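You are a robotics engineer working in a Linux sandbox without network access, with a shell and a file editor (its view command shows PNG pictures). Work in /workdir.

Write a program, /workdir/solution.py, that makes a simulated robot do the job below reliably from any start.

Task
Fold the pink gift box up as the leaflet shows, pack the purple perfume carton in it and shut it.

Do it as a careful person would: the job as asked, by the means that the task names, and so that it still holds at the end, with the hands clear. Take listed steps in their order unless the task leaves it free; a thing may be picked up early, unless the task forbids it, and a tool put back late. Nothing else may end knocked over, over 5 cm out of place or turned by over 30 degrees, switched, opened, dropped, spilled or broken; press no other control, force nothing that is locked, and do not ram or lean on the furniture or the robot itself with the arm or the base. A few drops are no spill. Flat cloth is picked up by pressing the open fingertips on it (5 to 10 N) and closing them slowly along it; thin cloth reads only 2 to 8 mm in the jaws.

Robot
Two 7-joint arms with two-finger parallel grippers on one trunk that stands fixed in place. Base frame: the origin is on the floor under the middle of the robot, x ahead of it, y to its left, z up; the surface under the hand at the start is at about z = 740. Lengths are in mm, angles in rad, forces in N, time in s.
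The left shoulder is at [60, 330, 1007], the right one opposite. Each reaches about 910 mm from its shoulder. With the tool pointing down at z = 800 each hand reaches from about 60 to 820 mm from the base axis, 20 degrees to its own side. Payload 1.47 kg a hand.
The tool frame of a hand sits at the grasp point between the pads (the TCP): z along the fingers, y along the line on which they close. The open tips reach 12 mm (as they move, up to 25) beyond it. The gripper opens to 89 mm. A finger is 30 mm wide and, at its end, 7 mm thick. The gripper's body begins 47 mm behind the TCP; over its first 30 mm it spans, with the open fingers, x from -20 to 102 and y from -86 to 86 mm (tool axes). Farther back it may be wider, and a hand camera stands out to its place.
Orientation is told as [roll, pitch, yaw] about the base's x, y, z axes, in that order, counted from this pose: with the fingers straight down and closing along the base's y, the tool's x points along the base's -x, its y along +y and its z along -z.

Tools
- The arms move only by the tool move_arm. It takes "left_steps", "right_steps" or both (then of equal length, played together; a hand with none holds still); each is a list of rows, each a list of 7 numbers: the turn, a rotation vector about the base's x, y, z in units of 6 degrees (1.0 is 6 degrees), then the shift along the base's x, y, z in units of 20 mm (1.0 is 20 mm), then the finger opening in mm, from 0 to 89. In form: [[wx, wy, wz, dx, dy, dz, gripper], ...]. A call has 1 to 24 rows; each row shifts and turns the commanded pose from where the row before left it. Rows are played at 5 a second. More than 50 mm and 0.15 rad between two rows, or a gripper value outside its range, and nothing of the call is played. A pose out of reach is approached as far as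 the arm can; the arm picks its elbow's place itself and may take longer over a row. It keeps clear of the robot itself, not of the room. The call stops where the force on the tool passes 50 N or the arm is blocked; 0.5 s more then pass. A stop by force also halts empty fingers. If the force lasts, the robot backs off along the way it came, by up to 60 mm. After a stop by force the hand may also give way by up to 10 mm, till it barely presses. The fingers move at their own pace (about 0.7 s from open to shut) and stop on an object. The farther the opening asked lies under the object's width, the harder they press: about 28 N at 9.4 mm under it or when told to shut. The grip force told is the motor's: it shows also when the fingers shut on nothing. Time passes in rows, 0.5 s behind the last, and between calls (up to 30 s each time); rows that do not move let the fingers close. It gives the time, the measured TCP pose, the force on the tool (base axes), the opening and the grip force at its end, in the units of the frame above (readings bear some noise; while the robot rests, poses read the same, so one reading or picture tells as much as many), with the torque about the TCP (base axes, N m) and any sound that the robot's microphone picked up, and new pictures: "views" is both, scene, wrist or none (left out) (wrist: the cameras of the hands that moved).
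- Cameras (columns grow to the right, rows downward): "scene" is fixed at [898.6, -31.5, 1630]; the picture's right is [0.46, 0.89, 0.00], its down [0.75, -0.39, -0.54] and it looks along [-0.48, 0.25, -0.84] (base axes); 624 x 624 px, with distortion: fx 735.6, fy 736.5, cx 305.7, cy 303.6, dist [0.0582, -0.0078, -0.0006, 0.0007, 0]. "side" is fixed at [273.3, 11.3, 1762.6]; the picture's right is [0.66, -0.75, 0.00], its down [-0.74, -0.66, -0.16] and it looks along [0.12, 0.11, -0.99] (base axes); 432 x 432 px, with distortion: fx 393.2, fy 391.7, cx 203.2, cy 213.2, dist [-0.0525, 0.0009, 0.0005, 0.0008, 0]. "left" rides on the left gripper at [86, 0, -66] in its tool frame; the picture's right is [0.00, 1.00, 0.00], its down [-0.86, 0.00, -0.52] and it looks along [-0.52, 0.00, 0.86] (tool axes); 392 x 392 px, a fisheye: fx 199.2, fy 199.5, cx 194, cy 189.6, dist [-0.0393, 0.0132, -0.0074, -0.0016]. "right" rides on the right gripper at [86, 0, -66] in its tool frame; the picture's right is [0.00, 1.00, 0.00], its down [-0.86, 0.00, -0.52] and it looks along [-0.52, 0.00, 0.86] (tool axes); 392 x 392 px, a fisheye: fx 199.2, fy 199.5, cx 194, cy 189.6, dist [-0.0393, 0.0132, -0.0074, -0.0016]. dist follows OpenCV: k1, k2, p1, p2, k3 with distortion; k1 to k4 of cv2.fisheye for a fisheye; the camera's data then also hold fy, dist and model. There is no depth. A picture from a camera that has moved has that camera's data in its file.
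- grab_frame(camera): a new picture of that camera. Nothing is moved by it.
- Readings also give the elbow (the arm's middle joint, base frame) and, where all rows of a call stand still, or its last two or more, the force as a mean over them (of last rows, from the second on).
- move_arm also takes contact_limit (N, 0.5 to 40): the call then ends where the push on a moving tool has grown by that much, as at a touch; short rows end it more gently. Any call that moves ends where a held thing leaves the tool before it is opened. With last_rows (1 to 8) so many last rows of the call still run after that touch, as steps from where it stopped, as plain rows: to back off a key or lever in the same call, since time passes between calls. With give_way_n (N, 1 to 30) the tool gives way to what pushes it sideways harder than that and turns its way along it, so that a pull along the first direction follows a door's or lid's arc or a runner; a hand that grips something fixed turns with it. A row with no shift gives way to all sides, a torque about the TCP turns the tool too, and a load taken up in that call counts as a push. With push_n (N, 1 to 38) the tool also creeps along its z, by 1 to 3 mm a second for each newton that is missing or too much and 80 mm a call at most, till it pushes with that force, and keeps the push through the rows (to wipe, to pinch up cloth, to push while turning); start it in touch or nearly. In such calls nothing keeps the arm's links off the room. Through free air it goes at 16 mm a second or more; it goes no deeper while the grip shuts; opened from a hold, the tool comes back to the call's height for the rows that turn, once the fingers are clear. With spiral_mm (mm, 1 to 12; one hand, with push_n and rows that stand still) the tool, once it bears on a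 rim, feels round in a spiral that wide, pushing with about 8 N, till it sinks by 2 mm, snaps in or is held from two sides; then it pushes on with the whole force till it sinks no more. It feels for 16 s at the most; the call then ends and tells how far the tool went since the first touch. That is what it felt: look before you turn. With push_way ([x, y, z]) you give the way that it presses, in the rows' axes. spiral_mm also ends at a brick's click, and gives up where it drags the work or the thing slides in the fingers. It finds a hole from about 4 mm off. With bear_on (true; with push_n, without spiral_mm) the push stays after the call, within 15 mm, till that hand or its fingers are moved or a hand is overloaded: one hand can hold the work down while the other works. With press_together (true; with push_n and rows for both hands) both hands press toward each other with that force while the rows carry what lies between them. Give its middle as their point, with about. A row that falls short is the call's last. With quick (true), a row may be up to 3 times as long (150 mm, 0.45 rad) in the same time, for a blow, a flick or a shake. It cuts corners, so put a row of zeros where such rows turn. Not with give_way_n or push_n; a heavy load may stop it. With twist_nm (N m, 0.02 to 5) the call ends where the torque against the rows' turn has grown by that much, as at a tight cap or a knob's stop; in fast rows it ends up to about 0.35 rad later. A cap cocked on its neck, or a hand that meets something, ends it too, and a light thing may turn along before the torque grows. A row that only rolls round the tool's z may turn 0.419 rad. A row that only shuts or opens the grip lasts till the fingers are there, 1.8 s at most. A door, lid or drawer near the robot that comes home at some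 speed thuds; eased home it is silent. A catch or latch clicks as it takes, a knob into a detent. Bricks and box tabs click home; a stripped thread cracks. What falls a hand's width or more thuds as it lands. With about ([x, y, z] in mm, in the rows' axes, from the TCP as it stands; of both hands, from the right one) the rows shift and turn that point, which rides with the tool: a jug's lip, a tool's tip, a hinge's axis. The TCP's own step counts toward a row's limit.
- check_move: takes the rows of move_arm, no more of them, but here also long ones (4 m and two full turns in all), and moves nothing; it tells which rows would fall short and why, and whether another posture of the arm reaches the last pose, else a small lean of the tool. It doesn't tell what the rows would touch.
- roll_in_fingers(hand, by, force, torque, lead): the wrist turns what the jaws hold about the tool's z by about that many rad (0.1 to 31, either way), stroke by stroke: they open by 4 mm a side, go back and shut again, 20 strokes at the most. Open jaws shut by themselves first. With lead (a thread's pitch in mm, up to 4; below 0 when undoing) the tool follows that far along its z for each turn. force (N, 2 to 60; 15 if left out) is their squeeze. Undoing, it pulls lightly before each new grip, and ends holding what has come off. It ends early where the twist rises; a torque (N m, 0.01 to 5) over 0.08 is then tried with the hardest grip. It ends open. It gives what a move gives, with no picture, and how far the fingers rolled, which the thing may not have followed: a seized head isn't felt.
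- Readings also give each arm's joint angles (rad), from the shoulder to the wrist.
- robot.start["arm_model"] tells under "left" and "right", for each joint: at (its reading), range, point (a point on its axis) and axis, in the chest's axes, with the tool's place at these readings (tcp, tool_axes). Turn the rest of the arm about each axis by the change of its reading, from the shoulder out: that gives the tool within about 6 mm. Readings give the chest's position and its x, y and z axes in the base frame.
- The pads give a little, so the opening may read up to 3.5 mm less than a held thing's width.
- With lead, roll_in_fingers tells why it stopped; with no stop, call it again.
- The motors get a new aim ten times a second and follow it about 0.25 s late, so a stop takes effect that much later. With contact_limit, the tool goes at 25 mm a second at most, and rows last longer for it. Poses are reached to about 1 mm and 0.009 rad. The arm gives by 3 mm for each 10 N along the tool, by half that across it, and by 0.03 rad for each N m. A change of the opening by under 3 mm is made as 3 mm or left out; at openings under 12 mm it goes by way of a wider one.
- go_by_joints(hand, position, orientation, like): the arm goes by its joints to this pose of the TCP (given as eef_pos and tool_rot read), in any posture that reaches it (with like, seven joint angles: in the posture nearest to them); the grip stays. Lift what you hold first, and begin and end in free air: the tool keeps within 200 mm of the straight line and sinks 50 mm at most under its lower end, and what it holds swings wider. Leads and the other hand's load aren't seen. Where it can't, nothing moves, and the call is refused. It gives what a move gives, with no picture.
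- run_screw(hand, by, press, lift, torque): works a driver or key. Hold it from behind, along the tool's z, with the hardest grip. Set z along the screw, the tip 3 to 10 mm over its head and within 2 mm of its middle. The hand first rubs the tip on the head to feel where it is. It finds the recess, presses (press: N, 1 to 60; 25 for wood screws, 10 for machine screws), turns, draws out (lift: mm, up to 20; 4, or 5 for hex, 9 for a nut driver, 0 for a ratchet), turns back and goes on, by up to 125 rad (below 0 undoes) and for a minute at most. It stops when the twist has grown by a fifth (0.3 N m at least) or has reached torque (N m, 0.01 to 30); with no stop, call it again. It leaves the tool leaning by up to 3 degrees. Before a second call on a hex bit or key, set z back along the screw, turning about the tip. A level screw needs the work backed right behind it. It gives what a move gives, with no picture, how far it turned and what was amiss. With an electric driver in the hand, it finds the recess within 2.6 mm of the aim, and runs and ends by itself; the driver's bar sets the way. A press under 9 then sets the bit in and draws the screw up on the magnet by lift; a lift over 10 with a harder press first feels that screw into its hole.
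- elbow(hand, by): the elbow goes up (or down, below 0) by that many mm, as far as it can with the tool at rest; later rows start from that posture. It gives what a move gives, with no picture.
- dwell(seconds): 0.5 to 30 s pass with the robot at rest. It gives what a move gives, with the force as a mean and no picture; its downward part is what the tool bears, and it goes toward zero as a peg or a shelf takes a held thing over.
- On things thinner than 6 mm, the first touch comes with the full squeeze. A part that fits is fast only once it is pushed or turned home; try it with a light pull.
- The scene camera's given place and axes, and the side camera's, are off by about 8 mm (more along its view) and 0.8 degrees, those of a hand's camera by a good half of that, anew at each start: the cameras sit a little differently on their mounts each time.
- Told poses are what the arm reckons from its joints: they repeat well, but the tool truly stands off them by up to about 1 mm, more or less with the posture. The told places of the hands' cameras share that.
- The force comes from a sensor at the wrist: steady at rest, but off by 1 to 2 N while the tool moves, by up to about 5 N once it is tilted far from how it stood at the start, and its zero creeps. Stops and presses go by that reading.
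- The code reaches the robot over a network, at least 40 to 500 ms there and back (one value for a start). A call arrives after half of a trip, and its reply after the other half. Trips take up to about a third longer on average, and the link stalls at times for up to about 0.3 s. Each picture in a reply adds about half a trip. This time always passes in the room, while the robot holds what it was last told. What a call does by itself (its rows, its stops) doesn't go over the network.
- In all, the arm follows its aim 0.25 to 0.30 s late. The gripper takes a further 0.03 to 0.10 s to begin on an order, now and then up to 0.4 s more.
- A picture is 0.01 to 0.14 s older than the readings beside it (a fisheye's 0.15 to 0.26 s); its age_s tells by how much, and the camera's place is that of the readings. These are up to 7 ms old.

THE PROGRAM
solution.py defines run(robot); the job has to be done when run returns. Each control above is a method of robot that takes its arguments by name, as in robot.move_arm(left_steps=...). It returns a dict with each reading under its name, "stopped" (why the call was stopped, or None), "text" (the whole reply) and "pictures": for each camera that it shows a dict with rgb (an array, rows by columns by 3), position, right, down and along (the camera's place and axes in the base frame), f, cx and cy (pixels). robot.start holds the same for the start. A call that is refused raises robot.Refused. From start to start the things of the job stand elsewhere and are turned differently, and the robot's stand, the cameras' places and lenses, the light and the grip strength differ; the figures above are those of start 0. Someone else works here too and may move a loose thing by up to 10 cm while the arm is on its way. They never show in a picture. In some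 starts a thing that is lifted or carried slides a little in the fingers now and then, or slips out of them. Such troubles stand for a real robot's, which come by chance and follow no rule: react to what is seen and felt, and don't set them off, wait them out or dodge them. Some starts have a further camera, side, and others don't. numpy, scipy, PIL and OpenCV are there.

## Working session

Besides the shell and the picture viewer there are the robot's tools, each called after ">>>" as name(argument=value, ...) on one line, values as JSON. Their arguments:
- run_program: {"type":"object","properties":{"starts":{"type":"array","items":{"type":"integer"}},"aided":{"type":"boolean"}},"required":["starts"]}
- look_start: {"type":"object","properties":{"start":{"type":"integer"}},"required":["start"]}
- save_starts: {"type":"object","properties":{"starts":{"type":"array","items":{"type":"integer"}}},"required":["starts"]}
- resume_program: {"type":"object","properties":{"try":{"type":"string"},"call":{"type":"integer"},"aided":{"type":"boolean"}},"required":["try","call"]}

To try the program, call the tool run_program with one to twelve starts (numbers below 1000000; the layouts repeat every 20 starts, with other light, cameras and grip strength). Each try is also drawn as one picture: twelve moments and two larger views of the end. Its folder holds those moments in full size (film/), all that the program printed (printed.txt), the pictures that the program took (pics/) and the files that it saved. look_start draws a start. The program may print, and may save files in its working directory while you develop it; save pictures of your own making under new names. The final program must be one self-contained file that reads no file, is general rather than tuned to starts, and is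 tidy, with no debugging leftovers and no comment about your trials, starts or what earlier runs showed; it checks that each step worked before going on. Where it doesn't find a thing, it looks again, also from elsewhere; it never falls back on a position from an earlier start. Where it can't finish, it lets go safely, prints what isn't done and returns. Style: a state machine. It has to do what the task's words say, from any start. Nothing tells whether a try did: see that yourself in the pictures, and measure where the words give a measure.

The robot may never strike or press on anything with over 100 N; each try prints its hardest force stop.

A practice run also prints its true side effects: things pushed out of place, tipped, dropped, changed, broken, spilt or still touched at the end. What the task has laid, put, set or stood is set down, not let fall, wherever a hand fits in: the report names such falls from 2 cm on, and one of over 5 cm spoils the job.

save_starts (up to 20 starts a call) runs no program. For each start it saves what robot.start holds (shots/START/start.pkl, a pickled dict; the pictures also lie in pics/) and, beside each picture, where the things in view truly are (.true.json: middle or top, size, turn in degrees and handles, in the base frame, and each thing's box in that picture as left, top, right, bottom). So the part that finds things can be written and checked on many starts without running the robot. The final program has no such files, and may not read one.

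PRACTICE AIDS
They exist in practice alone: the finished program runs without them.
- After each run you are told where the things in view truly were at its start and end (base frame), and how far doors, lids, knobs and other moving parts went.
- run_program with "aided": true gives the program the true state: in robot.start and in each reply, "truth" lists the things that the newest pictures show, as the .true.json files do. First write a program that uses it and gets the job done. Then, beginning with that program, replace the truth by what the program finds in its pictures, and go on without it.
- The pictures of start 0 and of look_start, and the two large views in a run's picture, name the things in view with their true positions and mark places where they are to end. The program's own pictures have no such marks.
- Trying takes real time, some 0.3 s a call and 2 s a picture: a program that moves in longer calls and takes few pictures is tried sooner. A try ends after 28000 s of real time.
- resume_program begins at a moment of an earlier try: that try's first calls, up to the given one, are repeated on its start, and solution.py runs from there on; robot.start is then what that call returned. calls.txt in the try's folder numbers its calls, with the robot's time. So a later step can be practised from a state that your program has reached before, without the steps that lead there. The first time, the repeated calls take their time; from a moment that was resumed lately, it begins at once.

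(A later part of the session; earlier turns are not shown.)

View /tmp/last092.png

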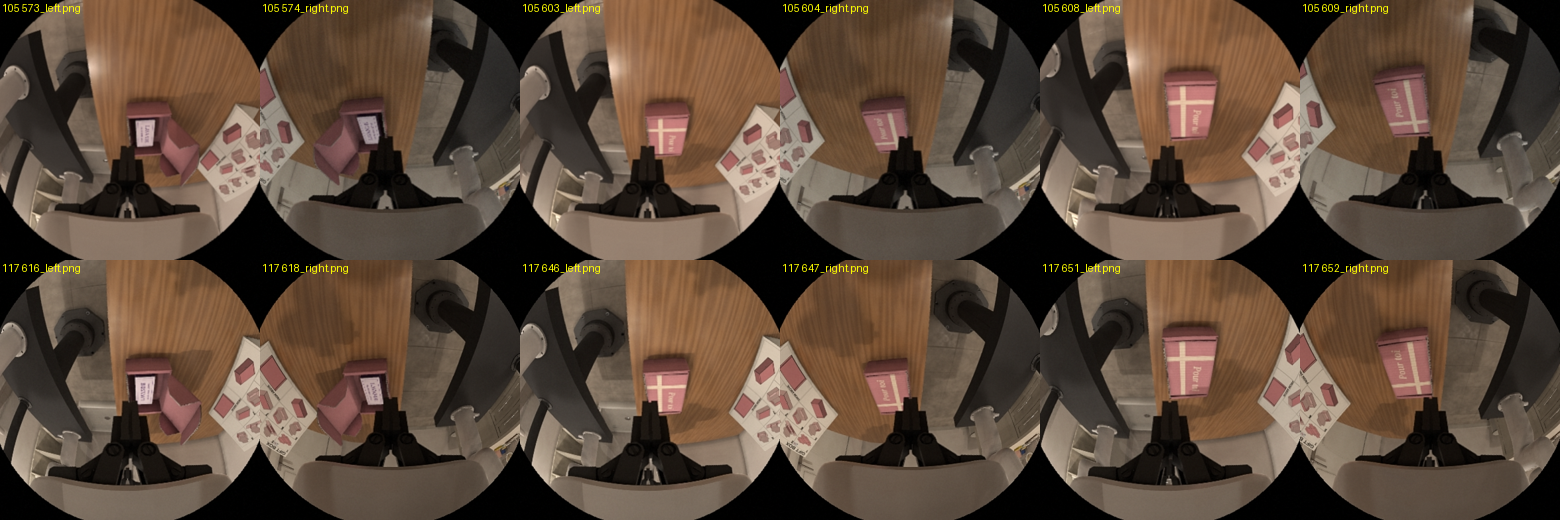

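>>> run_program(starts=[106,107,110,114,115,116,118,119])

```text
start 106: the program ran to its end; ended at 1137 s after 562 calls; force stops 0; side effects: none; picture: runs/093_start106/film.png
truly, at the start (base frame, mm): pink gift box middle [421.0, 216.0, 741.0], turned -59.0 degrees; purple perfume carton middle [470.0, -132.0, 758.0], turned 45.0 degrees; pink gift box inside top [424.0, 218.0, 743.0], turned -59.0 degrees; pink gift box left lid wing middle [505.0, 386.0, 741.0], turned to 0.0 degrees (shut 90.0, open 0.0); pink gift box left back ear middle [429.0, 354.0, 741.0], turned to 0.0 degrees (shut 90.0, open 0.0); pink gift box back wall middle [489.0, 258.0, 741.0], turned to -0.0 degrees (shut 90.0, open 0.0); pink gift box lid middle [557.0, 299.0, 741.0], turned to -0.0 degrees (shut 90.0, open 0.0); pink gift box left outer wall middle [358.0, 319.0, 741.0], turned to -0.0 degrees (shut 90.0, open 0.0); pink gift box left wall top middle [342.0, 344.0, 741.0], turned to 0.0 degrees (shut 90.0, open 0.0); pink gift box tuck flap middle [621.0, 339.0, 741.0], turned to 0.0 degrees (shut 90.0, open 0.0); pink gift box left inner wall middle [327.0, 369.0, 741.0], turned to 0.0 degrees (shut 90.0, open 0.0); pink gift box right lid wing middle [610.0, 214.0, 741.0], turned to 0.0 degrees (shut 90.0, open 0.0); pink gift box right inner wall middle [514.0, 63.0, 741.0], turned to 0.0 degrees (shut 90.0, open 0.0); pink gift box left front ear middle [294.0, 272.0, 741.0], turned to -0.0 degrees (shut 90.0, open 0.0); pink gift box right back ear middle [547.0, 161.0, 741.0], turned to 0.0 degrees (shut 90.0, open 0.0); pink gift box right wall top middle [499.0, 88.0, 741.0], turned to 0.0 degrees (shut 90.0, open 0.0)
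truly, at the end (base frame, mm): pink gift box middle [466.0, 136.0, 741.0], turned -90.0 degrees; purple perfume carton middle [460.0, 136.0, 761.0], turned 90.0 degrees; pink gift box inside top [470.0, 136.0, 743.0], turned -90.0 degrees; pink gift box right wall top middle [466.0, 46.0, 794.0], turned to 93.1 degrees (shut 90.0, open 0.0); pink gift box left wall top middle [465.0, 226.0, 794.0], turned to 93.5 degrees (shut 90.0, open 0.0); pink gift box right lid wing middle [467.0, 55.0, 773.0], turned to 93.9 degrees (shut 90.0, open 0.0); pink gift box right front ear middle [435.0, 46.0, 767.0], turned to 89.5 degrees (shut 90.0, open 0.0); pink gift box left lid wing middle [466.0, 217.0, 773.0], turned to 92.8 degrees (shut 90.0, open 0.0); pink gift box left front ear middle [435.0, 226.0, 767.0], turned to 89.5 degrees (shut 90.0, open 0.0); pink gift box right outer wall middle [466.0, 42.0, 768.0], turned to 89.5 degrees (shut 90.0, open 0.0); pink gift box right inner wall middle [466.0, 49.0, 768.0], turned to 86.2 degrees (shut 90.0, open 0.0); pink gift box left outer wall middle [465.0, 229.0, 768.0], turned to 89.5 degrees (shut 90.0, open 0.0); pink gift box left inner wall middle [465.0, 222.0, 768.0], turned to 85.8 degrees (shut 90.0, open 0.0); pink gift box lid middle [467.0, 136.0, 792.0], turned to 91.5 degrees (shut 90.0, open 0.0); pink gift box right back ear middle [496.0, 46.0, 766.0], turned to 89.5 degrees (shut 90.0, open 0.0); pink gift box left back ear middle [495.0, 226.0, 766.0], turned to 89.5 degrees (shut 90.0, open 0.0)
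truly, parts that move: pink gift box left lid wing turns from 90 (shut) to 0 (open) degrees: 0 at the start, -4.5 to 172 on the way, 92.8 at the end; pink gift box left back ear turns from 90 (shut) to 0 (open) degrees: 0 at the start, -41.1 to 161.2 on the way, 89.5 at the end; pink gift box back wall turns from 90 (shut) to 0 (open) degrees: -0 at the start, -0 to 156.8 on the way, 90.6 at the end; pink gift box lid turns from 90 (shut) to 0 (open) degrees: -0 at the start, -55 to 91.5 on the way, 91.5 at the end; pink gift box left outer wall turns from 90 (shut) to 0 (open) degrees: -0 at the start, -0 to 90.4 on the way, 89.5 at the end; pink gift box left wall top turns from 90 (shut) to 0 (open) degrees: 0 at the start, -0.3 to 95 on the way, 93.5 at the end; pink gift box tuck flap turns from 90 (shut) to 0 (open) degrees: 0 at the start, -1.5 to 100.9 on the way, 88 at the end; pink gift box left inner wall turns from 90 (shut) to 0 (open) degrees: 0 at the start, 0 to 108.9 on the way, 85.8 at the end
Done: the box is folded up, packed and shut.

start 107: the program ran to its end; ended at 1061 s after 572 calls; force stops 0; side effects: none; picture: runs/093_start107/film.png
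truly, at the start (base frame, mm): pink gift box middle [462.0, 150.0, 741.0], turned -96.0 degrees; purple perfume carton middle [602.0, -80.0, 758.0], turned -132.0 degrees; pink gift box inside top [466.0, 150.0, 743.0], turned -96.0 degrees; pink gift box left inner wall middle [481.0, 328.0, 741.0], turned to 0.0 degrees (shut 90.0, open 0.0); pink gift box left wall top middle [478.0, 299.0, 741.0], turned to 0.0 degrees (shut 90.0, open 0.0); pink gift box left outer wall middle [474.0, 269.0, 741.0], turned to -0.0 degrees (shut 90.0, open 0.0); pink gift box left back ear middle [553.0, 255.0, 741.0], turned to 0.0 degrees (shut 90.0, open 0.0); pink gift box left front ear middle [395.0, 271.0, 741.0], turned to -0.0 degrees (shut 90.0, open 0.0); pink gift box right inner wall middle [444.0, -28.0, 741.0], turned to 0.0 degrees (shut 90.0, open 0.0); pink gift box right wall top middle [447.0, 1.0, 741.0], turned to 0.0 degrees (shut 90.0, open 0.0); pink gift box left lid wing middle [632.0, 234.0, 741.0], turned to 0.0 degrees (shut 90.0, open 0.0); pink gift box right outer wall middle [450.0, 31.0, 741.0], turned to -0.0 degrees (shut 90.0, open 0.0); pink gift box right back ear middle [529.0, 29.0, 741.0], turned to 0.0 degrees (shut 90.0, open 0.0); pink gift box back wall middle [542.0, 142.0, 741.0], turned to -0.0 degrees (shut 90.0, open 0.0); pink gift box front wall middle [382.0, 158.0, 741.0], turned to -0.0 degrees (shut 90.0, open 0.0); pink gift box right lid wing middle [611.0, 33.0, 741.0], turned to 0.0 degrees (shut 90.0, open 0.0)
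truly, at the end (base frame, mm): pink gift box middle [463.0, 134.0, 741.0], turned -88.0 degrees; purple perfume carton middle [457.0, 134.0, 761.0], turned -87.0 degrees; pink gift box inside top [467.0, 135.0, 743.0], turned -88.0 degrees; pink gift box left wall top middle [459.0, 225.0, 794.0], turned to 93.4 degrees (shut 90.0, open 0.0); pink gift box right wall top middle [466.0, 44.0, 794.0], turned to 92.6 degrees (shut 90.0, open 0.0); pink gift box left lid wing middle [460.0, 216.0, 773.0], turned to 92.3 degrees (shut 90.0, open 0.0); pink gift box left front ear middle [428.0, 223.0, 767.0], turned to 89.5 degrees (shut 90.0, open 0.0); pink gift box right front ear middle [435.0, 43.0, 767.0], turned to 89.5 degrees (shut 90.0, open 0.0); pink gift box right lid wing middle [466.0, 53.0, 773.0], turned to 91.2 degrees (shut 90.0, open 0.0); pink gift box left outer wall middle [459.0, 228.0, 768.0], turned to 89.5 degrees (shut 90.0, open 0.0); pink gift box left inner wall middle [459.0, 221.0, 768.0], turned to 85.8 degrees (shut 90.0, open 0.0); pink gift box right outer wall middle [466.0, 41.0, 768.0], turned to 89.5 degrees (shut 90.0, open 0.0); pink gift box right inner wall middle [466.0, 48.0, 768.0], turned to 86.6 degrees (shut 90.0, open 0.0); pink gift box lid middle [463.0, 134.0, 792.0], turned to 91.5 degrees (shut 90.0, open 0.0); pink gift box left back ear middle [489.0, 226.0, 766.0], turned to 89.5 degrees (shut 90.0, open 0.0); pink gift box right back ear middle [496.0, 46.0, 766.0], turned to 89.5 degrees (shut 90.0, open 0.0)
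truly, parts that move: pink gift box left inner wall turns from 90 (shut) to 0 (open) degrees: 0 at the start, 0 to 106.9 on the way, 85.8 at the end; pink gift box left wall top turns from 90 (shut) to 0 (open) degrees: 0 at the start, -0.2 to 95 on the way, 93.4 at the end; pink gift box left outer wall turns from 90 (shut) to 0 (open) degrees: -0 at the start, -0 to 90.3 on the way, 89.5 at the end; pink gift box left back ear turns from 90 (shut) to 0 (open) degrees: 0 at the start, -43.1 to 162.5 on the way, 89.5 at the end; pink gift box left front ear turns from 90 (shut) to 0 (open) degrees: -0 at the start, -77.9 to 163.7 on the way, 89.5 at the end; pink gift box right inner wall turns from 90 (shut) to 0 (open) degrees: 0 at the start, 0 to 108.1 on the way, 86.6 at the end; pink gift box right wall top turns from 90 (shut) to 0 (open) degrees: 0 at the start, -2.5 to 98.3 on the way, 92.6 at the end; pink gift box left lid wing turns from 90 (shut) to 0 (open) degrees: 0 at the start, -5.2 to 172 on the way, 92.3 at the end
Done: the box is folded up, packed and shut.

start 110: the program ran to its end; ended at 1093 s after 557 calls; force stops 0; side effects: none; picture: runs/093_start110/film.png
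truly, at the start (base frame, mm): pink gift box middle [386.0, 130.0, 741.0], turned -98.0 degrees; purple perfume carton middle [412.0, -139.0, 758.0], turned -118.0 degrees; pink gift box inside top [390.0, 129.0, 743.0], turned -98.0 degrees; pink gift box right inner wall middle [361.0, -48.0, 741.0], turned to 0.0 degrees (shut 90.0, open 0.0); pink gift box right wall top middle [365.0, -19.0, 741.0], turned to 0.0 degrees (shut 90.0, open 0.0); pink gift box left wall top middle [407.0, 278.0, 741.0], turned to 0.0 degrees (shut 90.0, open 0.0); pink gift box left outer wall middle [403.0, 248.0, 741.0], turned to -0.0 degrees (shut 90.0, open 0.0); pink gift box right outer wall middle [369.0, 11.0, 741.0], turned to -0.0 degrees (shut 90.0, open 0.0); pink gift box left inner wall middle [411.0, 307.0, 741.0], turned to 0.0 degrees (shut 90.0, open 0.0); pink gift box left front ear middle [323.0, 253.0, 741.0], turned to -0.0 degrees (shut 90.0, open 0.0); pink gift box right back ear middle [448.0, 6.0, 741.0], turned to 0.0 degrees (shut 90.0, open 0.0); pink gift box right front ear middle [291.0, 28.0, 741.0], turned to -0.0 degrees (shut 90.0, open 0.0); pink gift box left back ear middle [480.0, 231.0, 741.0], turned to 0.0 degrees (shut 90.0, open 0.0); pink gift box front wall middle [306.0, 141.0, 741.0], turned to 0.0 degrees (shut 90.0, open 0.0); pink gift box right lid wing middle [530.0, 7.0, 741.0], turned to 0.0 degrees (shut 90.0, open 0.0); pink gift box back wall middle [466.0, 118.0, 741.0], turned to -0.0 degrees (shut 90.0, open 0.0)
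truly, at the end (base frame, mm): pink gift box middle [461.0, 138.0, 741.0], turned -89.0 degrees; purple perfume carton middle [454.0, 136.0, 761.0], turned -89.0 degrees; pink gift box inside top [465.0, 138.0, 743.0], turned -89.0 degrees; pink gift box left wall top middle [459.0, 228.0, 794.0], turned to 93.5 degrees (shut 90.0, open 0.0); pink gift box right wall top middle [462.0, 48.0, 794.0], turned to 92.7 degrees (shut 90.0, open 0.0); pink gift box left lid wing middle [460.0, 219.0, 773.0], turned to 91.8 degrees (shut 90.0, open 0.0); pink gift box right lid wing middle [463.0, 56.0, 773.0], turned to 91.1 degrees (shut 90.0, open 0.0); pink gift box right front ear middle [432.0, 47.0, 767.0], turned to 89.5 degrees (shut 90.0, open 0.0); pink gift box left front ear middle [429.0, 227.0, 767.0], turned to 89.5 degrees (shut 90.0, open 0.0); pink gift box left outer wall middle [459.0, 231.0, 768.0], turned to 89.5 degrees (shut 90.0, open 0.0); pink gift box right outer wall middle [462.0, 44.0, 768.0], turned to 89.5 degrees (shut 90.0, open 0.0); pink gift box left inner wall middle [459.0, 224.0, 768.0], turned to 85.7 degrees (shut 90.0, open 0.0); pink gift box right inner wall middle [462.0, 51.0, 768.0], turned to 86.5 degrees (shut 90.0, open 0.0); pink gift box lid middle [462.0, 138.0, 792.0], turned to 91.5 degrees (shut 90.0, open 0.0); pink gift box left back ear middle [489.0, 228.0, 766.0], turned to 89.5 degrees (shut 90.0, open 0.0); pink gift box right back ear middle [492.0, 48.0, 766.0], turned to 89.5 degrees (shut 90.0, open 0.0)
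truly, parts that move: pink gift box right inner wall turns from 90 (shut) to 0 (open) degrees: 0 at the start, 0 to 108.6 on the way, 86.5 at the end; pink gift box right wall top turns from 90 (shut) to 0 (open) degrees: 0 at the start, -1.4 to 98.2 on the way, 92.7 at the end; pink gift box left wall top turns from 90 (shut) to 0 (open) degrees: 0 at the start, -0.3 to 95 on the way, 93.5 at the end; pink gift box left outer wall turns from 90 (shut) to 0 (open) degrees: -0 at the start, -0 to 90.2 on the way, 89.5 at the end; pink gift box right outer wall turns from 90 (shut) to 0 (open) degrees: -0 at the start, -0 to 90.5 on the way, 89.5 at the end; pink gift box left inner wall turns from 90 (shut) to 0 (open) degrees: 0 at the start, 0 to 108.9 on the way, 85.7 at the end; pink gift box left front ear turns from 90 (shut) to 0 (open) degrees: -0 at the start, -78.7 to 162.9 on the way, 89.5 at the end; pink gift box right back ear turns from 90 (shut) to 0 (open) degrees: 0 at the start, -56.7 to 161.8 on the way, 89.5 at the end
Done: the box is folded up, packed and shut.

start 114: the program ran to its end; ended at 1110 s after 547 calls; force stops 0; side effects: none; picture: runs/093_start114/film.png
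truly, at the start (base frame, mm): pink gift box middle [479.0, 66.0, 741.0], turned -34.0 degrees; purple perfume carton middle [460.0, -214.0, 758.0], turned 6.0 degrees; pink gift box inside top [482.0, 70.0, 743.0], turned -34.0 degrees; pink gift box left back ear middle [431.0, 196.0, 741.0], turned to 0.0 degrees (shut 90.0, open 0.0); pink gift box left outer wall middle [380.0, 134.0, 741.0], turned to -0.0 degrees (shut 90.0, open 0.0); pink gift box left wall top middle [356.0, 151.0, 741.0], turned to 0.0 degrees (shut 90.0, open 0.0); pink gift box left inner wall middle [332.0, 168.0, 741.0], turned to 0.0 degrees (shut 90.0, open 0.0); pink gift box back wall middle [525.0, 133.0, 741.0], turned to -0.0 degrees (shut 90.0, open 0.0); pink gift box left lid wing middle [487.0, 256.0, 741.0], turned to 0.0 degrees (shut 90.0, open 0.0); pink gift box left front ear middle [341.0, 65.0, 741.0], turned to -0.0 degrees (shut 90.0, open 0.0); pink gift box lid middle [570.0, 198.0, 741.0], turned to -0.0 degrees (shut 90.0, open 0.0); pink gift box front wall middle [434.0, 0.0, 741.0], turned to 0.0 degrees (shut 90.0, open 0.0); pink gift box tuck flap middle [612.0, 260.0, 741.0], turned to -0.0 degrees (shut 90.0, open 0.0); pink gift box right back ear middle [618.0, 67.0, 741.0], turned to 0.0 degrees (shut 90.0, open 0.0); pink gift box right lid wing middle [654.0, 141.0, 741.0], turned to 0.0 degrees (shut 90.0, open 0.0); pink gift box right outer wall middle [578.0, -1.0, 741.0], turned to -0.0 degrees (shut 90.0, open 0.0)
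truly, at the end (base frame, mm): pink gift box middle [460.0, 135.0, 741.0], turned -88.0 degrees; purple perfume carton middle [453.0, 133.0, 761.0], turned 92.0 degrees; pink gift box inside top [464.0, 136.0, 743.0], turned -88.0 degrees; pink gift box left wall top middle [456.0, 225.0, 794.0], turned to 93.5 degrees (shut 90.0, open 0.0); pink gift box right wall top middle [463.0, 45.0, 794.0], turned to 92.6 degrees (shut 90.0, open 0.0); pink gift box left lid wing middle [457.0, 216.0, 773.0], turned to 93.4 degrees (shut 90.0, open 0.0); pink gift box right lid wing middle [463.0, 53.0, 773.0], turned to 89.8 degrees (shut 90.0, open 0.0); pink gift box left front ear middle [425.0, 224.0, 767.0], turned to 89.5 degrees (shut 90.0, open 0.0); pink gift box right front ear middle [433.0, 44.0, 767.0], turned to 89.5 degrees (shut 90.0, open 0.0); pink gift box left outer wall middle [456.0, 229.0, 768.0], turned to 89.5 degrees (shut 90.0, open 0.0); pink gift box left inner wall middle [456.0, 222.0, 768.0], turned to 85.7 degrees (shut 90.0, open 0.0); pink gift box right outer wall middle [463.0, 42.0, 768.0], turned to 89.5 degrees (shut 90.0, open 0.0); pink gift box right inner wall middle [463.0, 49.0, 768.0], turned to 86.6 degrees (shut 90.0, open 0.0); pink gift box lid middle [460.0, 135.0, 792.0], turned to 91.5 degrees (shut 90.0, open 0.0); pink gift box left back ear middle [486.0, 227.0, 766.0], turned to 89.5 degrees (shut 90.0, open 0.0); pink gift box right back ear middle [493.0, 47.0, 766.0], turned to 89.5 degrees (shut 90.0, open 0.0)
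truly, parts that move: pink gift box left back ear turns from 90 (shut) to 0 (open) degrees: 0 at the start, -41.3 to 161.2 on the way, 89.5 at the end; pink gift box left outer wall turns from 90 (shut) to 0 (open) degrees: -0 at the start, -0 to 90.3 on the way, 89.5 at the end; pink gift box left wall top turns from 90 (shut) to 0 (open) degrees: 0 at the start, 0 to 95 on the way, 93.5 at the end; pink gift box left inner wall turns from 90 (shut) to 0 (open) degrees: 0 at the start, 0 to 108.1 on the way, 85.7 at the end; pink gift box back wall turns from 90 (shut) to 0 (open) degrees: -0 at the start, -0 to 157 on the way, 90.9 at the end; pink gift box left lid wing turns from 90 (shut) to 0 (open) degrees: 0 at the start, -4.4 to 172 on the way, 93.4 at the end; pink gift box left front ear turns from 90 (shut) to 0 (open) degrees: -0 at the start, -77.9 to 164.4 on the way, 89.5 at the end; pink gift box lid turns from 90 (shut) to 0 (open) degrees: -0 at the start, -55.2 to 91.5 on the way, 91.5 at the end
Done: the box is folded up, packed and shut.

start 115: the program ran to its end; ended at 1204 s after 549 calls; force stops 0; side effects: none; picture: runs/093_start115/film.png
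truly, at the start (base frame, mm): pink gift box middle [364.0, -49.0, 741.0], turned -97.0 degrees; purple perfume carton middle [442.0, -322.0, 758.0], turned -57.0 degrees; pink gift box inside top [368.0, -50.0, 743.0], turned -97.0 degrees; pink gift box left back ear middle [457.0, 53.0, 741.0], turned to 0.0 degrees (shut 90.0, open 0.0); pink gift box left wall top middle [383.0, 100.0, 741.0], turned to 0.0 degrees (shut 90.0, open 0.0); pink gift box left outer wall middle [379.0, 70.0, 741.0], turned to -0.0 degrees (shut 90.0, open 0.0); pink gift box left inner wall middle [387.0, 129.0, 741.0], turned to 0.0 degrees (shut 90.0, open 0.0); pink gift box left lid wing middle [536.0, 31.0, 741.0], turned to 0.0 degrees (shut 90.0, open 0.0); pink gift box back wall middle [444.0, -59.0, 741.0], turned to -0.0 degrees (shut 90.0, open 0.0); pink gift box left front ear middle [300.0, 74.0, 741.0], turned to -0.0 degrees (shut 90.0, open 0.0); pink gift box lid middle [522.0, -69.0, 741.0], turned to -0.0 degrees (shut 90.0, open 0.0); gift box leaflet middle [716.0, 157.0, 873.0], turned -73.0 degrees; pink gift box front wall middle [284.0, -39.0, 741.0], turned to 0.0 degrees (shut 90.0, open 0.0); pink gift box tuck flap middle [597.0, -79.0, 741.0], turned to 0.0 degrees (shut 90.0, open 0.0); pink gift box right inner wall middle [341.0, -227.0, 741.0], turned to 0.0 degrees (shut 90.0, open 0.0); pink gift box right back ear middle [428.0, -172.0, 741.0], turned to 0.0 degrees (shut 90.0, open 0.0)
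truly, at the end (base frame, mm): pink gift box middle [466.0, 138.0, 741.0], turned -86.0 degrees; purple perfume carton middle [460.0, 136.0, 761.0], turned -86.0 degrees; pink gift box inside top [470.0, 138.0, 743.0], turned -86.0 degrees; pink gift box left wall top middle [460.0, 228.0, 794.0], turned to 93.5 degrees (shut 90.0, open 0.0); pink gift box right wall top middle [472.0, 48.0, 794.0], turned to 92.5 degrees (shut 90.0, open 0.0); pink gift box left lid wing middle [461.0, 218.0, 773.0], turned to 93.5 degrees (shut 90.0, open 0.0); pink gift box left front ear middle [430.0, 225.0, 767.0], turned to 89.5 degrees (shut 90.0, open 0.0); pink gift box right front ear middle [442.0, 46.0, 767.0], turned to 89.5 degrees (shut 90.0, open 0.0); pink gift box left outer wall middle [460.0, 231.0, 768.0], turned to 89.5 degrees (shut 90.0, open 0.0); pink gift box right lid wing middle [472.0, 57.0, 773.0], turned to 93.1 degrees (shut 90.0, open 0.0); pink gift box left inner wall middle [461.0, 224.0, 768.0], turned to 85.8 degrees (shut 90.0, open 0.0); pink gift box lid middle [467.0, 138.0, 792.0], turned to 91.4 degrees (shut 90.0, open 0.0); pink gift box right outer wall middle [473.0, 44.0, 768.0], turned to 89.5 degrees (shut 90.0, open 0.0); pink gift box right inner wall middle [472.0, 51.0, 768.0], turned to 86.7 degrees (shut 90.0, open 0.0); pink gift box left back ear middle [490.0, 230.0, 766.0], turned to 89.5 degrees (shut 90.0, open 0.0); pink gift box right back ear middle [502.0, 50.0, 766.0], turned to 89.5 degrees (shut 90.0, open 0.0)
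truly, parts that move: pink gift box left back ear turns from 90 (shut) to 0 (open) degrees: 0 at the start, -45.7 to 163.2 on the way, 89.5 at the end; pink gift box left wall top turns from 90 (shut) to 0 (open) degrees: 0 at the start, -1.4 to 95 on the way, 93.5 at the end; pink gift box left outer wall turns from 90 (shut) to 0 (open) degrees: -0 at the start, -0 to 90.5 on the way, 89.5 at the end; pink gift box left inner wall turns from 90 (shut) to 0 (open) degrees: 0 at the start, 0 to 104.4 on the way, 85.8 at the end; pink gift box left lid wing turns from 90 (shut) to 0 (open) degrees: 0 at the start, -4.3 to 172 on the way, 93.5 at the end; pink gift box back wall turns from 90 (shut) to 0 (open) degrees: -0 at the start, -0 to 159.4 on the way, 91.1 at the end; pink gift box left front ear turns from 90 (shut) to 0 (open) degrees: -0 at the start, -77.9 to 163.3 on the way, 89.5 at the end; pink gift box lid turns from 90 (shut) to 0 (open) degrees: -0 at the start, -54.9 to 91.4 on the way, 91.4 at the end
Done: the box is folded up, packed and shut.

start 116: the program ran to its end; ended at 1053 s after 534 calls; force stops 0; side effects: none; picture: runs/093_start116/film.png
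truly, at the start (base frame, mm): pink gift box middle [376.0, 27.0, 741.0], turned -46.0 degrees; purple perfume carton middle [387.0, -323.0, 758.0], turned 102.0 degrees; pink gift box inside top [379.0, 30.0, 743.0], turned -46.0 degrees; pink gift box lid middle [492.0, 138.0, 741.0], turned to -0.0 degrees (shut 90.0, open 0.0); pink gift box back wall middle [435.0, 83.0, 741.0], turned to -0.0 degrees (shut 90.0, open 0.0); pink gift box right lid wing middle [562.0, 65.0, 741.0], turned to 0.0 degrees (shut 90.0, open 0.0); pink gift box tuck flap middle [546.0, 190.0, 741.0], turned to -0.0 degrees (shut 90.0, open 0.0); pink gift box right back ear middle [512.0, 0.0, 741.0], turned to 0.0 degrees (shut 90.0, open 0.0); pink gift box left lid wing middle [422.0, 211.0, 741.0], turned to 0.0 degrees (shut 90.0, open 0.0); pink gift box left back ear middle [355.0, 164.0, 741.0], turned to 0.0 degrees (shut 90.0, open 0.0); pink gift box right outer wall middle [459.0, -59.0, 741.0], turned to -0.0 degrees (shut 90.0, open 0.0); pink gift box right wall top middle [480.0, -81.0, 741.0], turned to 0.0 degrees (shut 90.0, open 0.0); pink gift box left outer wall middle [293.0, 114.0, 741.0], turned to -0.0 degrees (shut 90.0, open 0.0); gift box leaflet middle [748.0, -28.0, 873.0], turned -95.0 degrees; pink gift box right inner wall middle [500.0, -102.0, 741.0], turned to 0.0 degrees (shut 90.0, open 0.0); pink gift box left wall top middle [273.0, 136.0, 741.0], turned to 0.0 degrees (shut 90.0, open 0.0)
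truly, at the end (base frame, mm): pink gift box middle [461.0, 137.0, 741.0], turned -87.0 degrees; purple perfume carton middle [454.0, 136.0, 761.0], turned 92.0 degrees; pink gift box inside top [465.0, 137.0, 743.0], turned -87.0 degrees; pink gift box left wall top middle [457.0, 227.0, 794.0], turned to 93.5 degrees (shut 90.0, open 0.0); pink gift box right wall top middle [465.0, 47.0, 794.0], turned to 92.2 degrees (shut 90.0, open 0.0); pink gift box left lid wing middle [457.0, 218.0, 773.0], turned to 91.5 degrees (shut 90.0, open 0.0); pink gift box right lid wing middle [465.0, 55.0, 773.0], turned to 90.6 degrees (shut 90.0, open 0.0); pink gift box left front ear middle [426.0, 225.0, 767.0], turned to 89.5 degrees (shut 90.0, open 0.0); pink gift box right front ear middle [434.0, 45.0, 767.0], turned to 89.5 degrees (shut 90.0, open 0.0); pink gift box left outer wall middle [456.0, 230.0, 768.0], turned to 89.5 degrees (shut 90.0, open 0.0); pink gift box left inner wall middle [457.0, 223.0, 768.0], turned to 85.7 degrees (shut 90.0, open 0.0); pink gift box right outer wall middle [465.0, 43.0, 768.0], turned to 89.5 degrees (shut 90.0, open 0.0); pink gift box right inner wall middle [464.0, 51.0, 768.0], turned to 87.0 degrees (shut 90.0, open 0.0); pink gift box lid middle [461.0, 137.0, 792.0], turned to 91.5 degrees (shut 90.0, open 0.0); pink gift box left back ear middle [487.0, 228.0, 766.0], turned to 89.5 degrees (shut 90.0, open 0.0); pink gift box right back ear middle [495.0, 48.0, 766.0], turned to 89.5 degrees (shut 90.0, open 0.0)
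truly, parts that move: pink gift box lid turns from 90 (shut) to 0 (open) degrees: -0 at the start, -56.7 to 91.5 on the way, 91.5 at the end; pink gift box back wall turns from 90 (shut) to 0 (open) degrees: -0 at the start, -0 to 158.1 on the way, 90.8 at the end; pink gift box right lid wing turns from 90 (shut) to 0 (open) degrees: 0 at the start, 0 to 172 on the way, 90.6 at the end; pink gift box tuck flap turns from 90 (shut) to 0 (open) degrees: -0 at the start, -1.8 to 113.7 on the way, 88 at the end; pink gift box right back ear turns from 90 (shut) to 0 (open) degrees: 0 at the start, -60.2 to 161.3 on the way, 89.5 at the end; pink gift box left lid wing turns from 90 (shut) to 0 (open) degrees: 0 at the start, -4 to 170.7 on the way, 91.5 at the end; pink gift box left back ear turns from 90 (shut) to 0 (open) degrees: 0 at the start, -43.8 to 159.8 on the way, 89.5 at the end; pink gift box right outer wall turns from 90 (shut) to 0 (open) degrees: -0 at the start, -0 to 90.5 on the way, 89.5 at the end
Done: the box is folded up, packed and shut.

start 118: the program ran to its end; ended at 1098 s after 577 calls; force stops 0; side effects: none; picture: runs/093_start118/film.png
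truly, at the start (base frame, mm): pink gift box middle [392.0, 183.0, 741.0], turned -118.0 degrees; purple perfume carton middle [505.0, -245.0, 758.0], turned -57.0 degrees; pink gift box inside top [396.0, 181.0, 743.0], turned -118.0 degrees; pink gift box left outer wall middle [448.0, 289.0, 741.0], turned to -0.0 degrees (shut 90.0, open 0.0); pink gift box left front ear middle [375.0, 320.0, 741.0], turned to -0.0 degrees (shut 90.0, open 0.0); pink gift box front wall middle [321.0, 220.0, 741.0], turned to 0.0 degrees (shut 90.0, open 0.0); pink gift box left wall top middle [462.0, 315.0, 741.0], turned to 0.0 degrees (shut 90.0, open 0.0); pink gift box left back ear middle [515.0, 246.0, 741.0], turned to 0.0 degrees (shut 90.0, open 0.0); pink gift box left inner wall middle [476.0, 341.0, 741.0], turned to 0.0 degrees (shut 90.0, open 0.0); pink gift box back wall middle [464.0, 145.0, 741.0], turned to -0.0 degrees (shut 90.0, open 0.0); pink gift box right inner wall middle [309.0, 24.0, 741.0], turned to 0.0 degrees (shut 90.0, open 0.0); pink gift box right back ear middle [409.0, 45.0, 741.0], turned to 0.0 degrees (shut 90.0, open 0.0); pink gift box right wall top middle [322.0, 50.0, 741.0], turned to 0.0 degrees (shut 90.0, open 0.0); pink gift box right lid wing middle [487.0, 18.0, 741.0], turned to 0.0 degrees (shut 90.0, open 0.0); pink gift box right front ear middle [269.0, 119.0, 741.0], turned to -0.0 degrees (shut 90.0, open 0.0); pink gift box right outer wall middle [336.0, 77.0, 741.0], turned to -0.0 degrees (shut 90.0, open 0.0)
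truly, at the end (base frame, mm): pink gift box middle [454.0, 136.0, 741.0], turned -89.0 degrees; purple perfume carton middle [449.0, 134.0, 761.0], turned -89.0 degrees; pink gift box inside top [458.0, 136.0, 743.0], turned -89.0 degrees; pink gift box left wall top middle [452.0, 226.0, 794.0], turned to 93.5 degrees (shut 90.0, open 0.0); pink gift box right wall top middle [455.0, 46.0, 794.0], turned to 93.2 degrees (shut 90.0, open 0.0); pink gift box left lid wing middle [453.0, 218.0, 773.0], turned to 90.7 degrees (shut 90.0, open 0.0); pink gift box right lid wing middle [456.0, 55.0, 773.0], turned to 92.8 degrees (shut 90.0, open 0.0); pink gift box right front ear middle [425.0, 45.0, 767.0], turned to 89.5 degrees (shut 90.0, open 0.0); pink gift box left front ear middle [422.0, 225.0, 767.0], turned to 89.5 degrees (shut 90.0, open 0.0); pink gift box left outer wall middle [452.0, 229.0, 768.0], turned to 89.5 degrees (shut 90.0, open 0.0); pink gift box right outer wall middle [455.0, 42.0, 768.0], turned to 89.5 degrees (shut 90.0, open 0.0); pink gift box left inner wall middle [452.0, 222.0, 768.0], turned to 85.7 degrees (shut 90.0, open 0.0); pink gift box right inner wall middle [455.0, 49.0, 768.0], turned to 86.1 degrees (shut 90.0, open 0.0); pink gift box lid middle [455.0, 136.0, 792.0], turned to 91.5 degrees (shut 90.0, open 0.0); pink gift box left back ear middle [482.0, 226.0, 766.0], turned to 89.5 degrees (shut 90.0, open 0.0); pink gift box front wall middle [400.0, 135.0, 768.0], turned to 89.8 degrees (shut 90.0, open 0.0)
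truly, parts that move: pink gift box left outer wall turns from 90 (shut) to 0 (open) degrees: -0 at the start, -0 to 90.5 on the way, 89.5 at the end; pink gift box left front ear turns from 90 (shut) to 0 (open) degrees: -0 at the start, -77.7 to 164.9 on the way, 89.5 at the end; pink gift box front wall turns from 90 (shut) to 0 (open) degrees: 0 at the start, 0 to 160.9 on the way, 89.8 at the end; pink gift box left wall top turns from 90 (shut) to 0 (open) degrees: 0 at the start, -3.2 to 95 on the way, 93.5 at the end; pink gift box left back ear turns from 90 (shut) to 0 (open) degrees: 0 at the start, -37.9 to 159.2 on the way, 89.5 at the end; pink gift box left inner wall turns from 90 (shut) to 0 (open) degrees: 0 at the start, 0 to 108.5 on the way, 85.7 at the end; pink gift box back wall turns from 90 (shut) to 0 (open) degrees: -0 at the start, -0 to 155.7 on the way, 90.7 at the end; pink gift box right inner wall turns from 90 (shut) to 0 (open) degrees: 0 at the start, 0 to 106.9 on the way, 86.1 at the end
Done: the box is folded up, packed and shut.

start 119: the program ran to its end; ended at 1120 s after 570 calls; force stops 0; side effects: none; picture: runs/093_start119/film.png
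truly, at the start (base frame, mm): pink gift box middle [475.0, 153.0, 741.0], turned -106.0 degrees; purple perfume carton middle [490.0, -96.0, 758.0], turned -170.0 degrees; pink gift box inside top [479.0, 152.0, 743.0], turned -106.0 degrees; pink gift box right inner wall middle [426.0, -19.0, 741.0], turned to 0.0 degrees (shut 90.0, open 0.0); pink gift box right wall top middle [434.0, 9.0, 741.0], turned to 0.0 degrees (shut 90.0, open 0.0); pink gift box right outer wall middle [442.0, 38.0, 741.0], turned to -0.0 degrees (shut 90.0, open 0.0); pink gift box right back ear middle [520.0, 23.0, 741.0], turned to 0.0 degrees (shut 90.0, open 0.0); pink gift box right front ear middle [367.0, 66.0, 741.0], turned to -0.0 degrees (shut 90.0, open 0.0); pink gift box right lid wing middle [601.0, 12.0, 741.0], turned to 0.0 degrees (shut 90.0, open 0.0); pink gift box left front ear middle [430.0, 284.0, 741.0], turned to -0.0 degrees (shut 90.0, open 0.0); pink gift box left wall top middle [516.0, 297.0, 741.0], turned to 0.0 degrees (shut 90.0, open 0.0); pink gift box left outer wall middle [508.0, 269.0, 741.0], turned to -0.0 degrees (shut 90.0, open 0.0); pink gift box left inner wall middle [524.0, 326.0, 741.0], turned to 0.0 degrees (shut 90.0, open 0.0); pink gift box left back ear middle [582.0, 241.0, 741.0], turned to 0.0 degrees (shut 90.0, open 0.0); pink gift box front wall middle [398.0, 175.0, 741.0], turned to 0.0 degrees (shut 90.0, open 0.0); pink gift box back wall middle [552.0, 131.0, 741.0], turned to -0.0 degrees (shut 90.0, open 0.0)
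truly, at the end (base frame, mm): pink gift box middle [459.0, 135.0, 741.0], turned -90.0 degrees; purple perfume carton middle [452.0, 135.0, 761.0], turned -90.0 degrees; pink gift box inside top [463.0, 135.0, 743.0], turned -90.0 degrees; pink gift box left wall top middle [459.0, 225.0, 794.0], turned to 93.4 degrees (shut 90.0, open 0.0); pink gift box right wall top middle [459.0, 45.0, 794.0], turned to 92.7 degrees (shut 90.0, open 0.0); pink gift box left lid wing middle [459.0, 217.0, 773.0], turned to 90.5 degrees (shut 90.0, open 0.0); pink gift box right lid wing middle [459.0, 53.0, 773.0], turned to 90.8 degrees (shut 90.0, open 0.0); pink gift box left front ear middle [428.0, 225.0, 767.0], turned to 89.5 degrees (shut 90.0, open 0.0); pink gift box right front ear middle [428.0, 45.0, 767.0], turned to 89.5 degrees (shut 90.0, open 0.0); pink gift box left outer wall middle [459.0, 229.0, 768.0], turned to 89.5 degrees (shut 90.0, open 0.0); pink gift box right outer wall middle [459.0, 42.0, 768.0], turned to 89.5 degrees (shut 90.0, open 0.0); pink gift box left inner wall middle [459.0, 222.0, 768.0], turned to 85.8 degrees (shut 90.0, open 0.0); pink gift box right inner wall middle [459.0, 49.0, 768.0], turned to 86.5 degrees (shut 90.0, open 0.0); pink gift box lid middle [459.0, 135.0, 792.0], turned to 91.5 degrees (shut 90.0, open 0.0); pink gift box left back ear middle [489.0, 225.0, 766.0], turned to 89.5 degrees (shut 90.0, open 0.0); pink gift box right back ear middle [489.0, 45.0, 766.0], turned to 89.5 degrees (shut 90.0, open 0.0)
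truly, parts that move: pink gift box right inner wall turns from 90 (shut) to 0 (open) degrees: 0 at the start, 0 to 106.7 on the way, 86.5 at the end; pink gift box right wall top turns from 90 (shut) to 0 (open) degrees: 0 at the start, -0.6 to 98.1 on the way, 92.7 at the end; pink gift box right outer wall turns from 90 (shut) to 0 (open) degrees: -0 at the start, -0 to 90.5 on the way, 89.5 at the end; pink gift box right back ear turns from 90 (shut) to 0 (open) degrees: 0 at the start, -57.7 to 160.1 on the way, 89.5 at the end; pink gift box right front ear turns from 90 (shut) to 0 (open) degrees: -0 at the start, -78.6 to 165.1 on the way, 89.5 at the end; pink gift box right lid wing turns from 90 (shut) to 0 (open) degrees: 0 at the start, 0 to 172 on the way, 90.8 at the end; pink gift box left front ear turns from 90 (shut) to 0 (open) degrees: -0 at the start, -78.6 to 165 on the way, 89.5 at the end; pink gift box left wall top turns from 90 (shut) to 0 (open) degrees: 0 at the start, -0.5 to 95 on the way, 93.4 at the end
Done: the box is folded up, packed and shut.
```

```bash
cd /workdir && md5sum solution.py runs/09[23]_start*/solution.py | awk '{print $1}' | sort | uniq -c && grep -H . runs/09[23]_start*/printed.txt && grep -nE "open\(|imwrite|\.save\(|truth|pickle|DEV" solution.py; python3 - <<'E'
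import glob
from PIL import Image, ImageDraw
S=(106,107,110,114,115,116,118,119)
W=Image.new('RGB',(4*340,2*340))
for i,s in enumerate(S):
    f=sorted(glob.glob(f'runs/093_start{s}/pics/*_left.png'))[-1]
    im=Image.open(f).convert('RGB').crop((110,60,310,260)).resize((340,340),Image.LANCZOS)
    ImageDraw.Draw(im).text((2,2),f'{s} '+f.split('/')[-1],fill=(255,255,0))
    W.paste(im,(i%4*340,i//4*340))
W.save('/tmp/last093.png')
E
```

```text
     21 b4e03130984091a537b8469f90bcc4c9
runs/092_start100/printed.txt:Done: the box is folded up, packed and shut.
runs/092_start101/printed.txt:pack the carton: the fingers came down on the carton
runs/092_start101/printed.txt:Done: the box is folded up, packed and shut.
runs/092_start102/printed.txt:Done: the box is folded up, packed and shut.
runs/092_start103/printed.txt:clear the carton away: the fingers came down on the carton
runs/092_start103/printed.txt:Done: the box is folded up, packed and shut.
runs/092_start104/printed.txt:Done: the box is folded up, packed and shut.
runs/092_start105/printed.txt:Done: the box is folded up, packed and shut.
runs/092_start108/printed.txt:Done: the box is folded up, packed and shut.
runs/092_start109/printed.txt:Done: the box is folded up, packed and shut.
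runs/092_start111/printed.txt:Done: the box is folded up, packed and shut.
runs/092_start112/printed.txt:Done: the box is folded up, packed and shut.
runs/092_start113/printed.txt:Done: the box is folded up, packed and shut.
runs/092_start117/printed.txt:fold the right side: the inner wall does not go home
runs/092_start117/printed.txt:pack the carton: the right arm was stopped in row 4 (right hand): the held thing left the tool; the commanded pose is now the measured one
runs/092_start117/printed.txt:Done: the box is folded up, packed and shut.
runs/093_start106/printed.txt:Done: the box is folded up, packed and shut.
runs/093_start107/printed.txt:Done: the box is folded up, packed and shut.
runs/093_start110/printed.txt:Done: the box is folded up, packed and shut.
runs/093_start114/printed.txt:Done: the box is folded up, packed and shut.
runs/093_start115/printed.txt:Done: the box is folded up, packed and shut.
runs/093_start116/printed.txt:Done: the box is folded up, packed and shut.
runs/093_start118/printed.txt:Done: the box is folded up, packed and shut.
runs/093_start119/printed.txt:Done: the box is folded up, packed and shut.
```

View /tmp/last093.png

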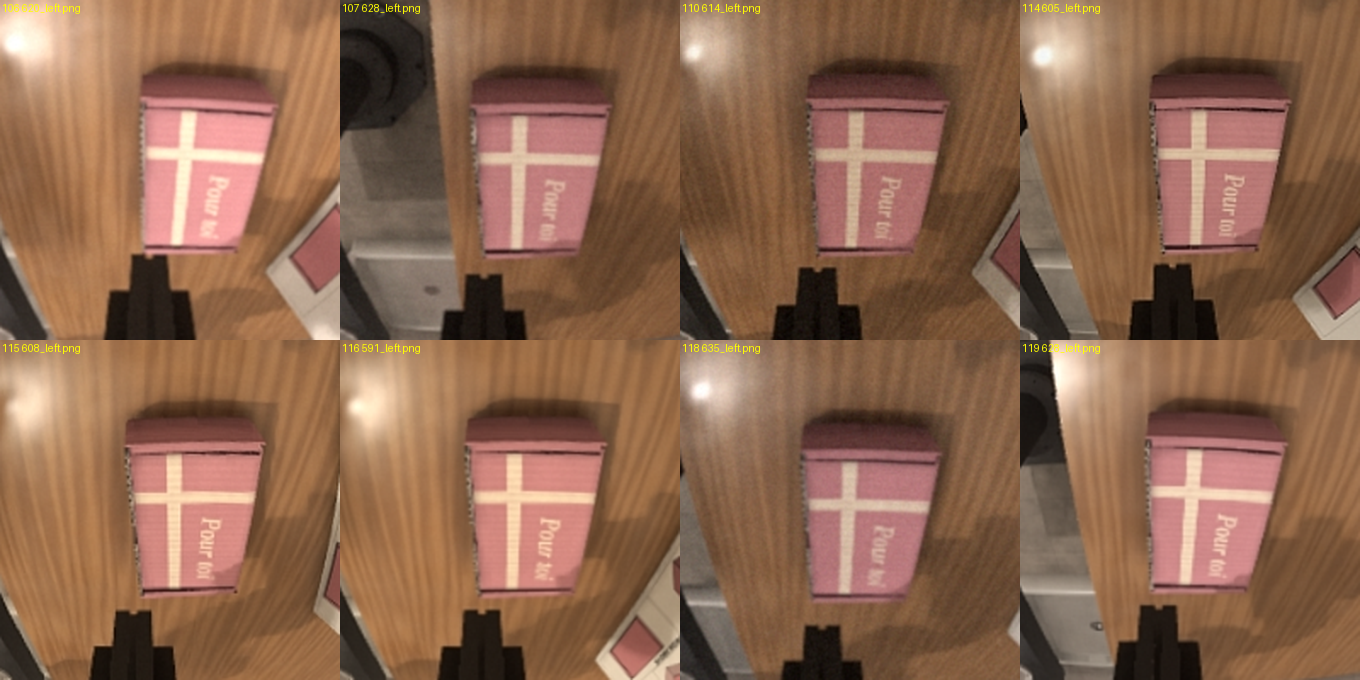

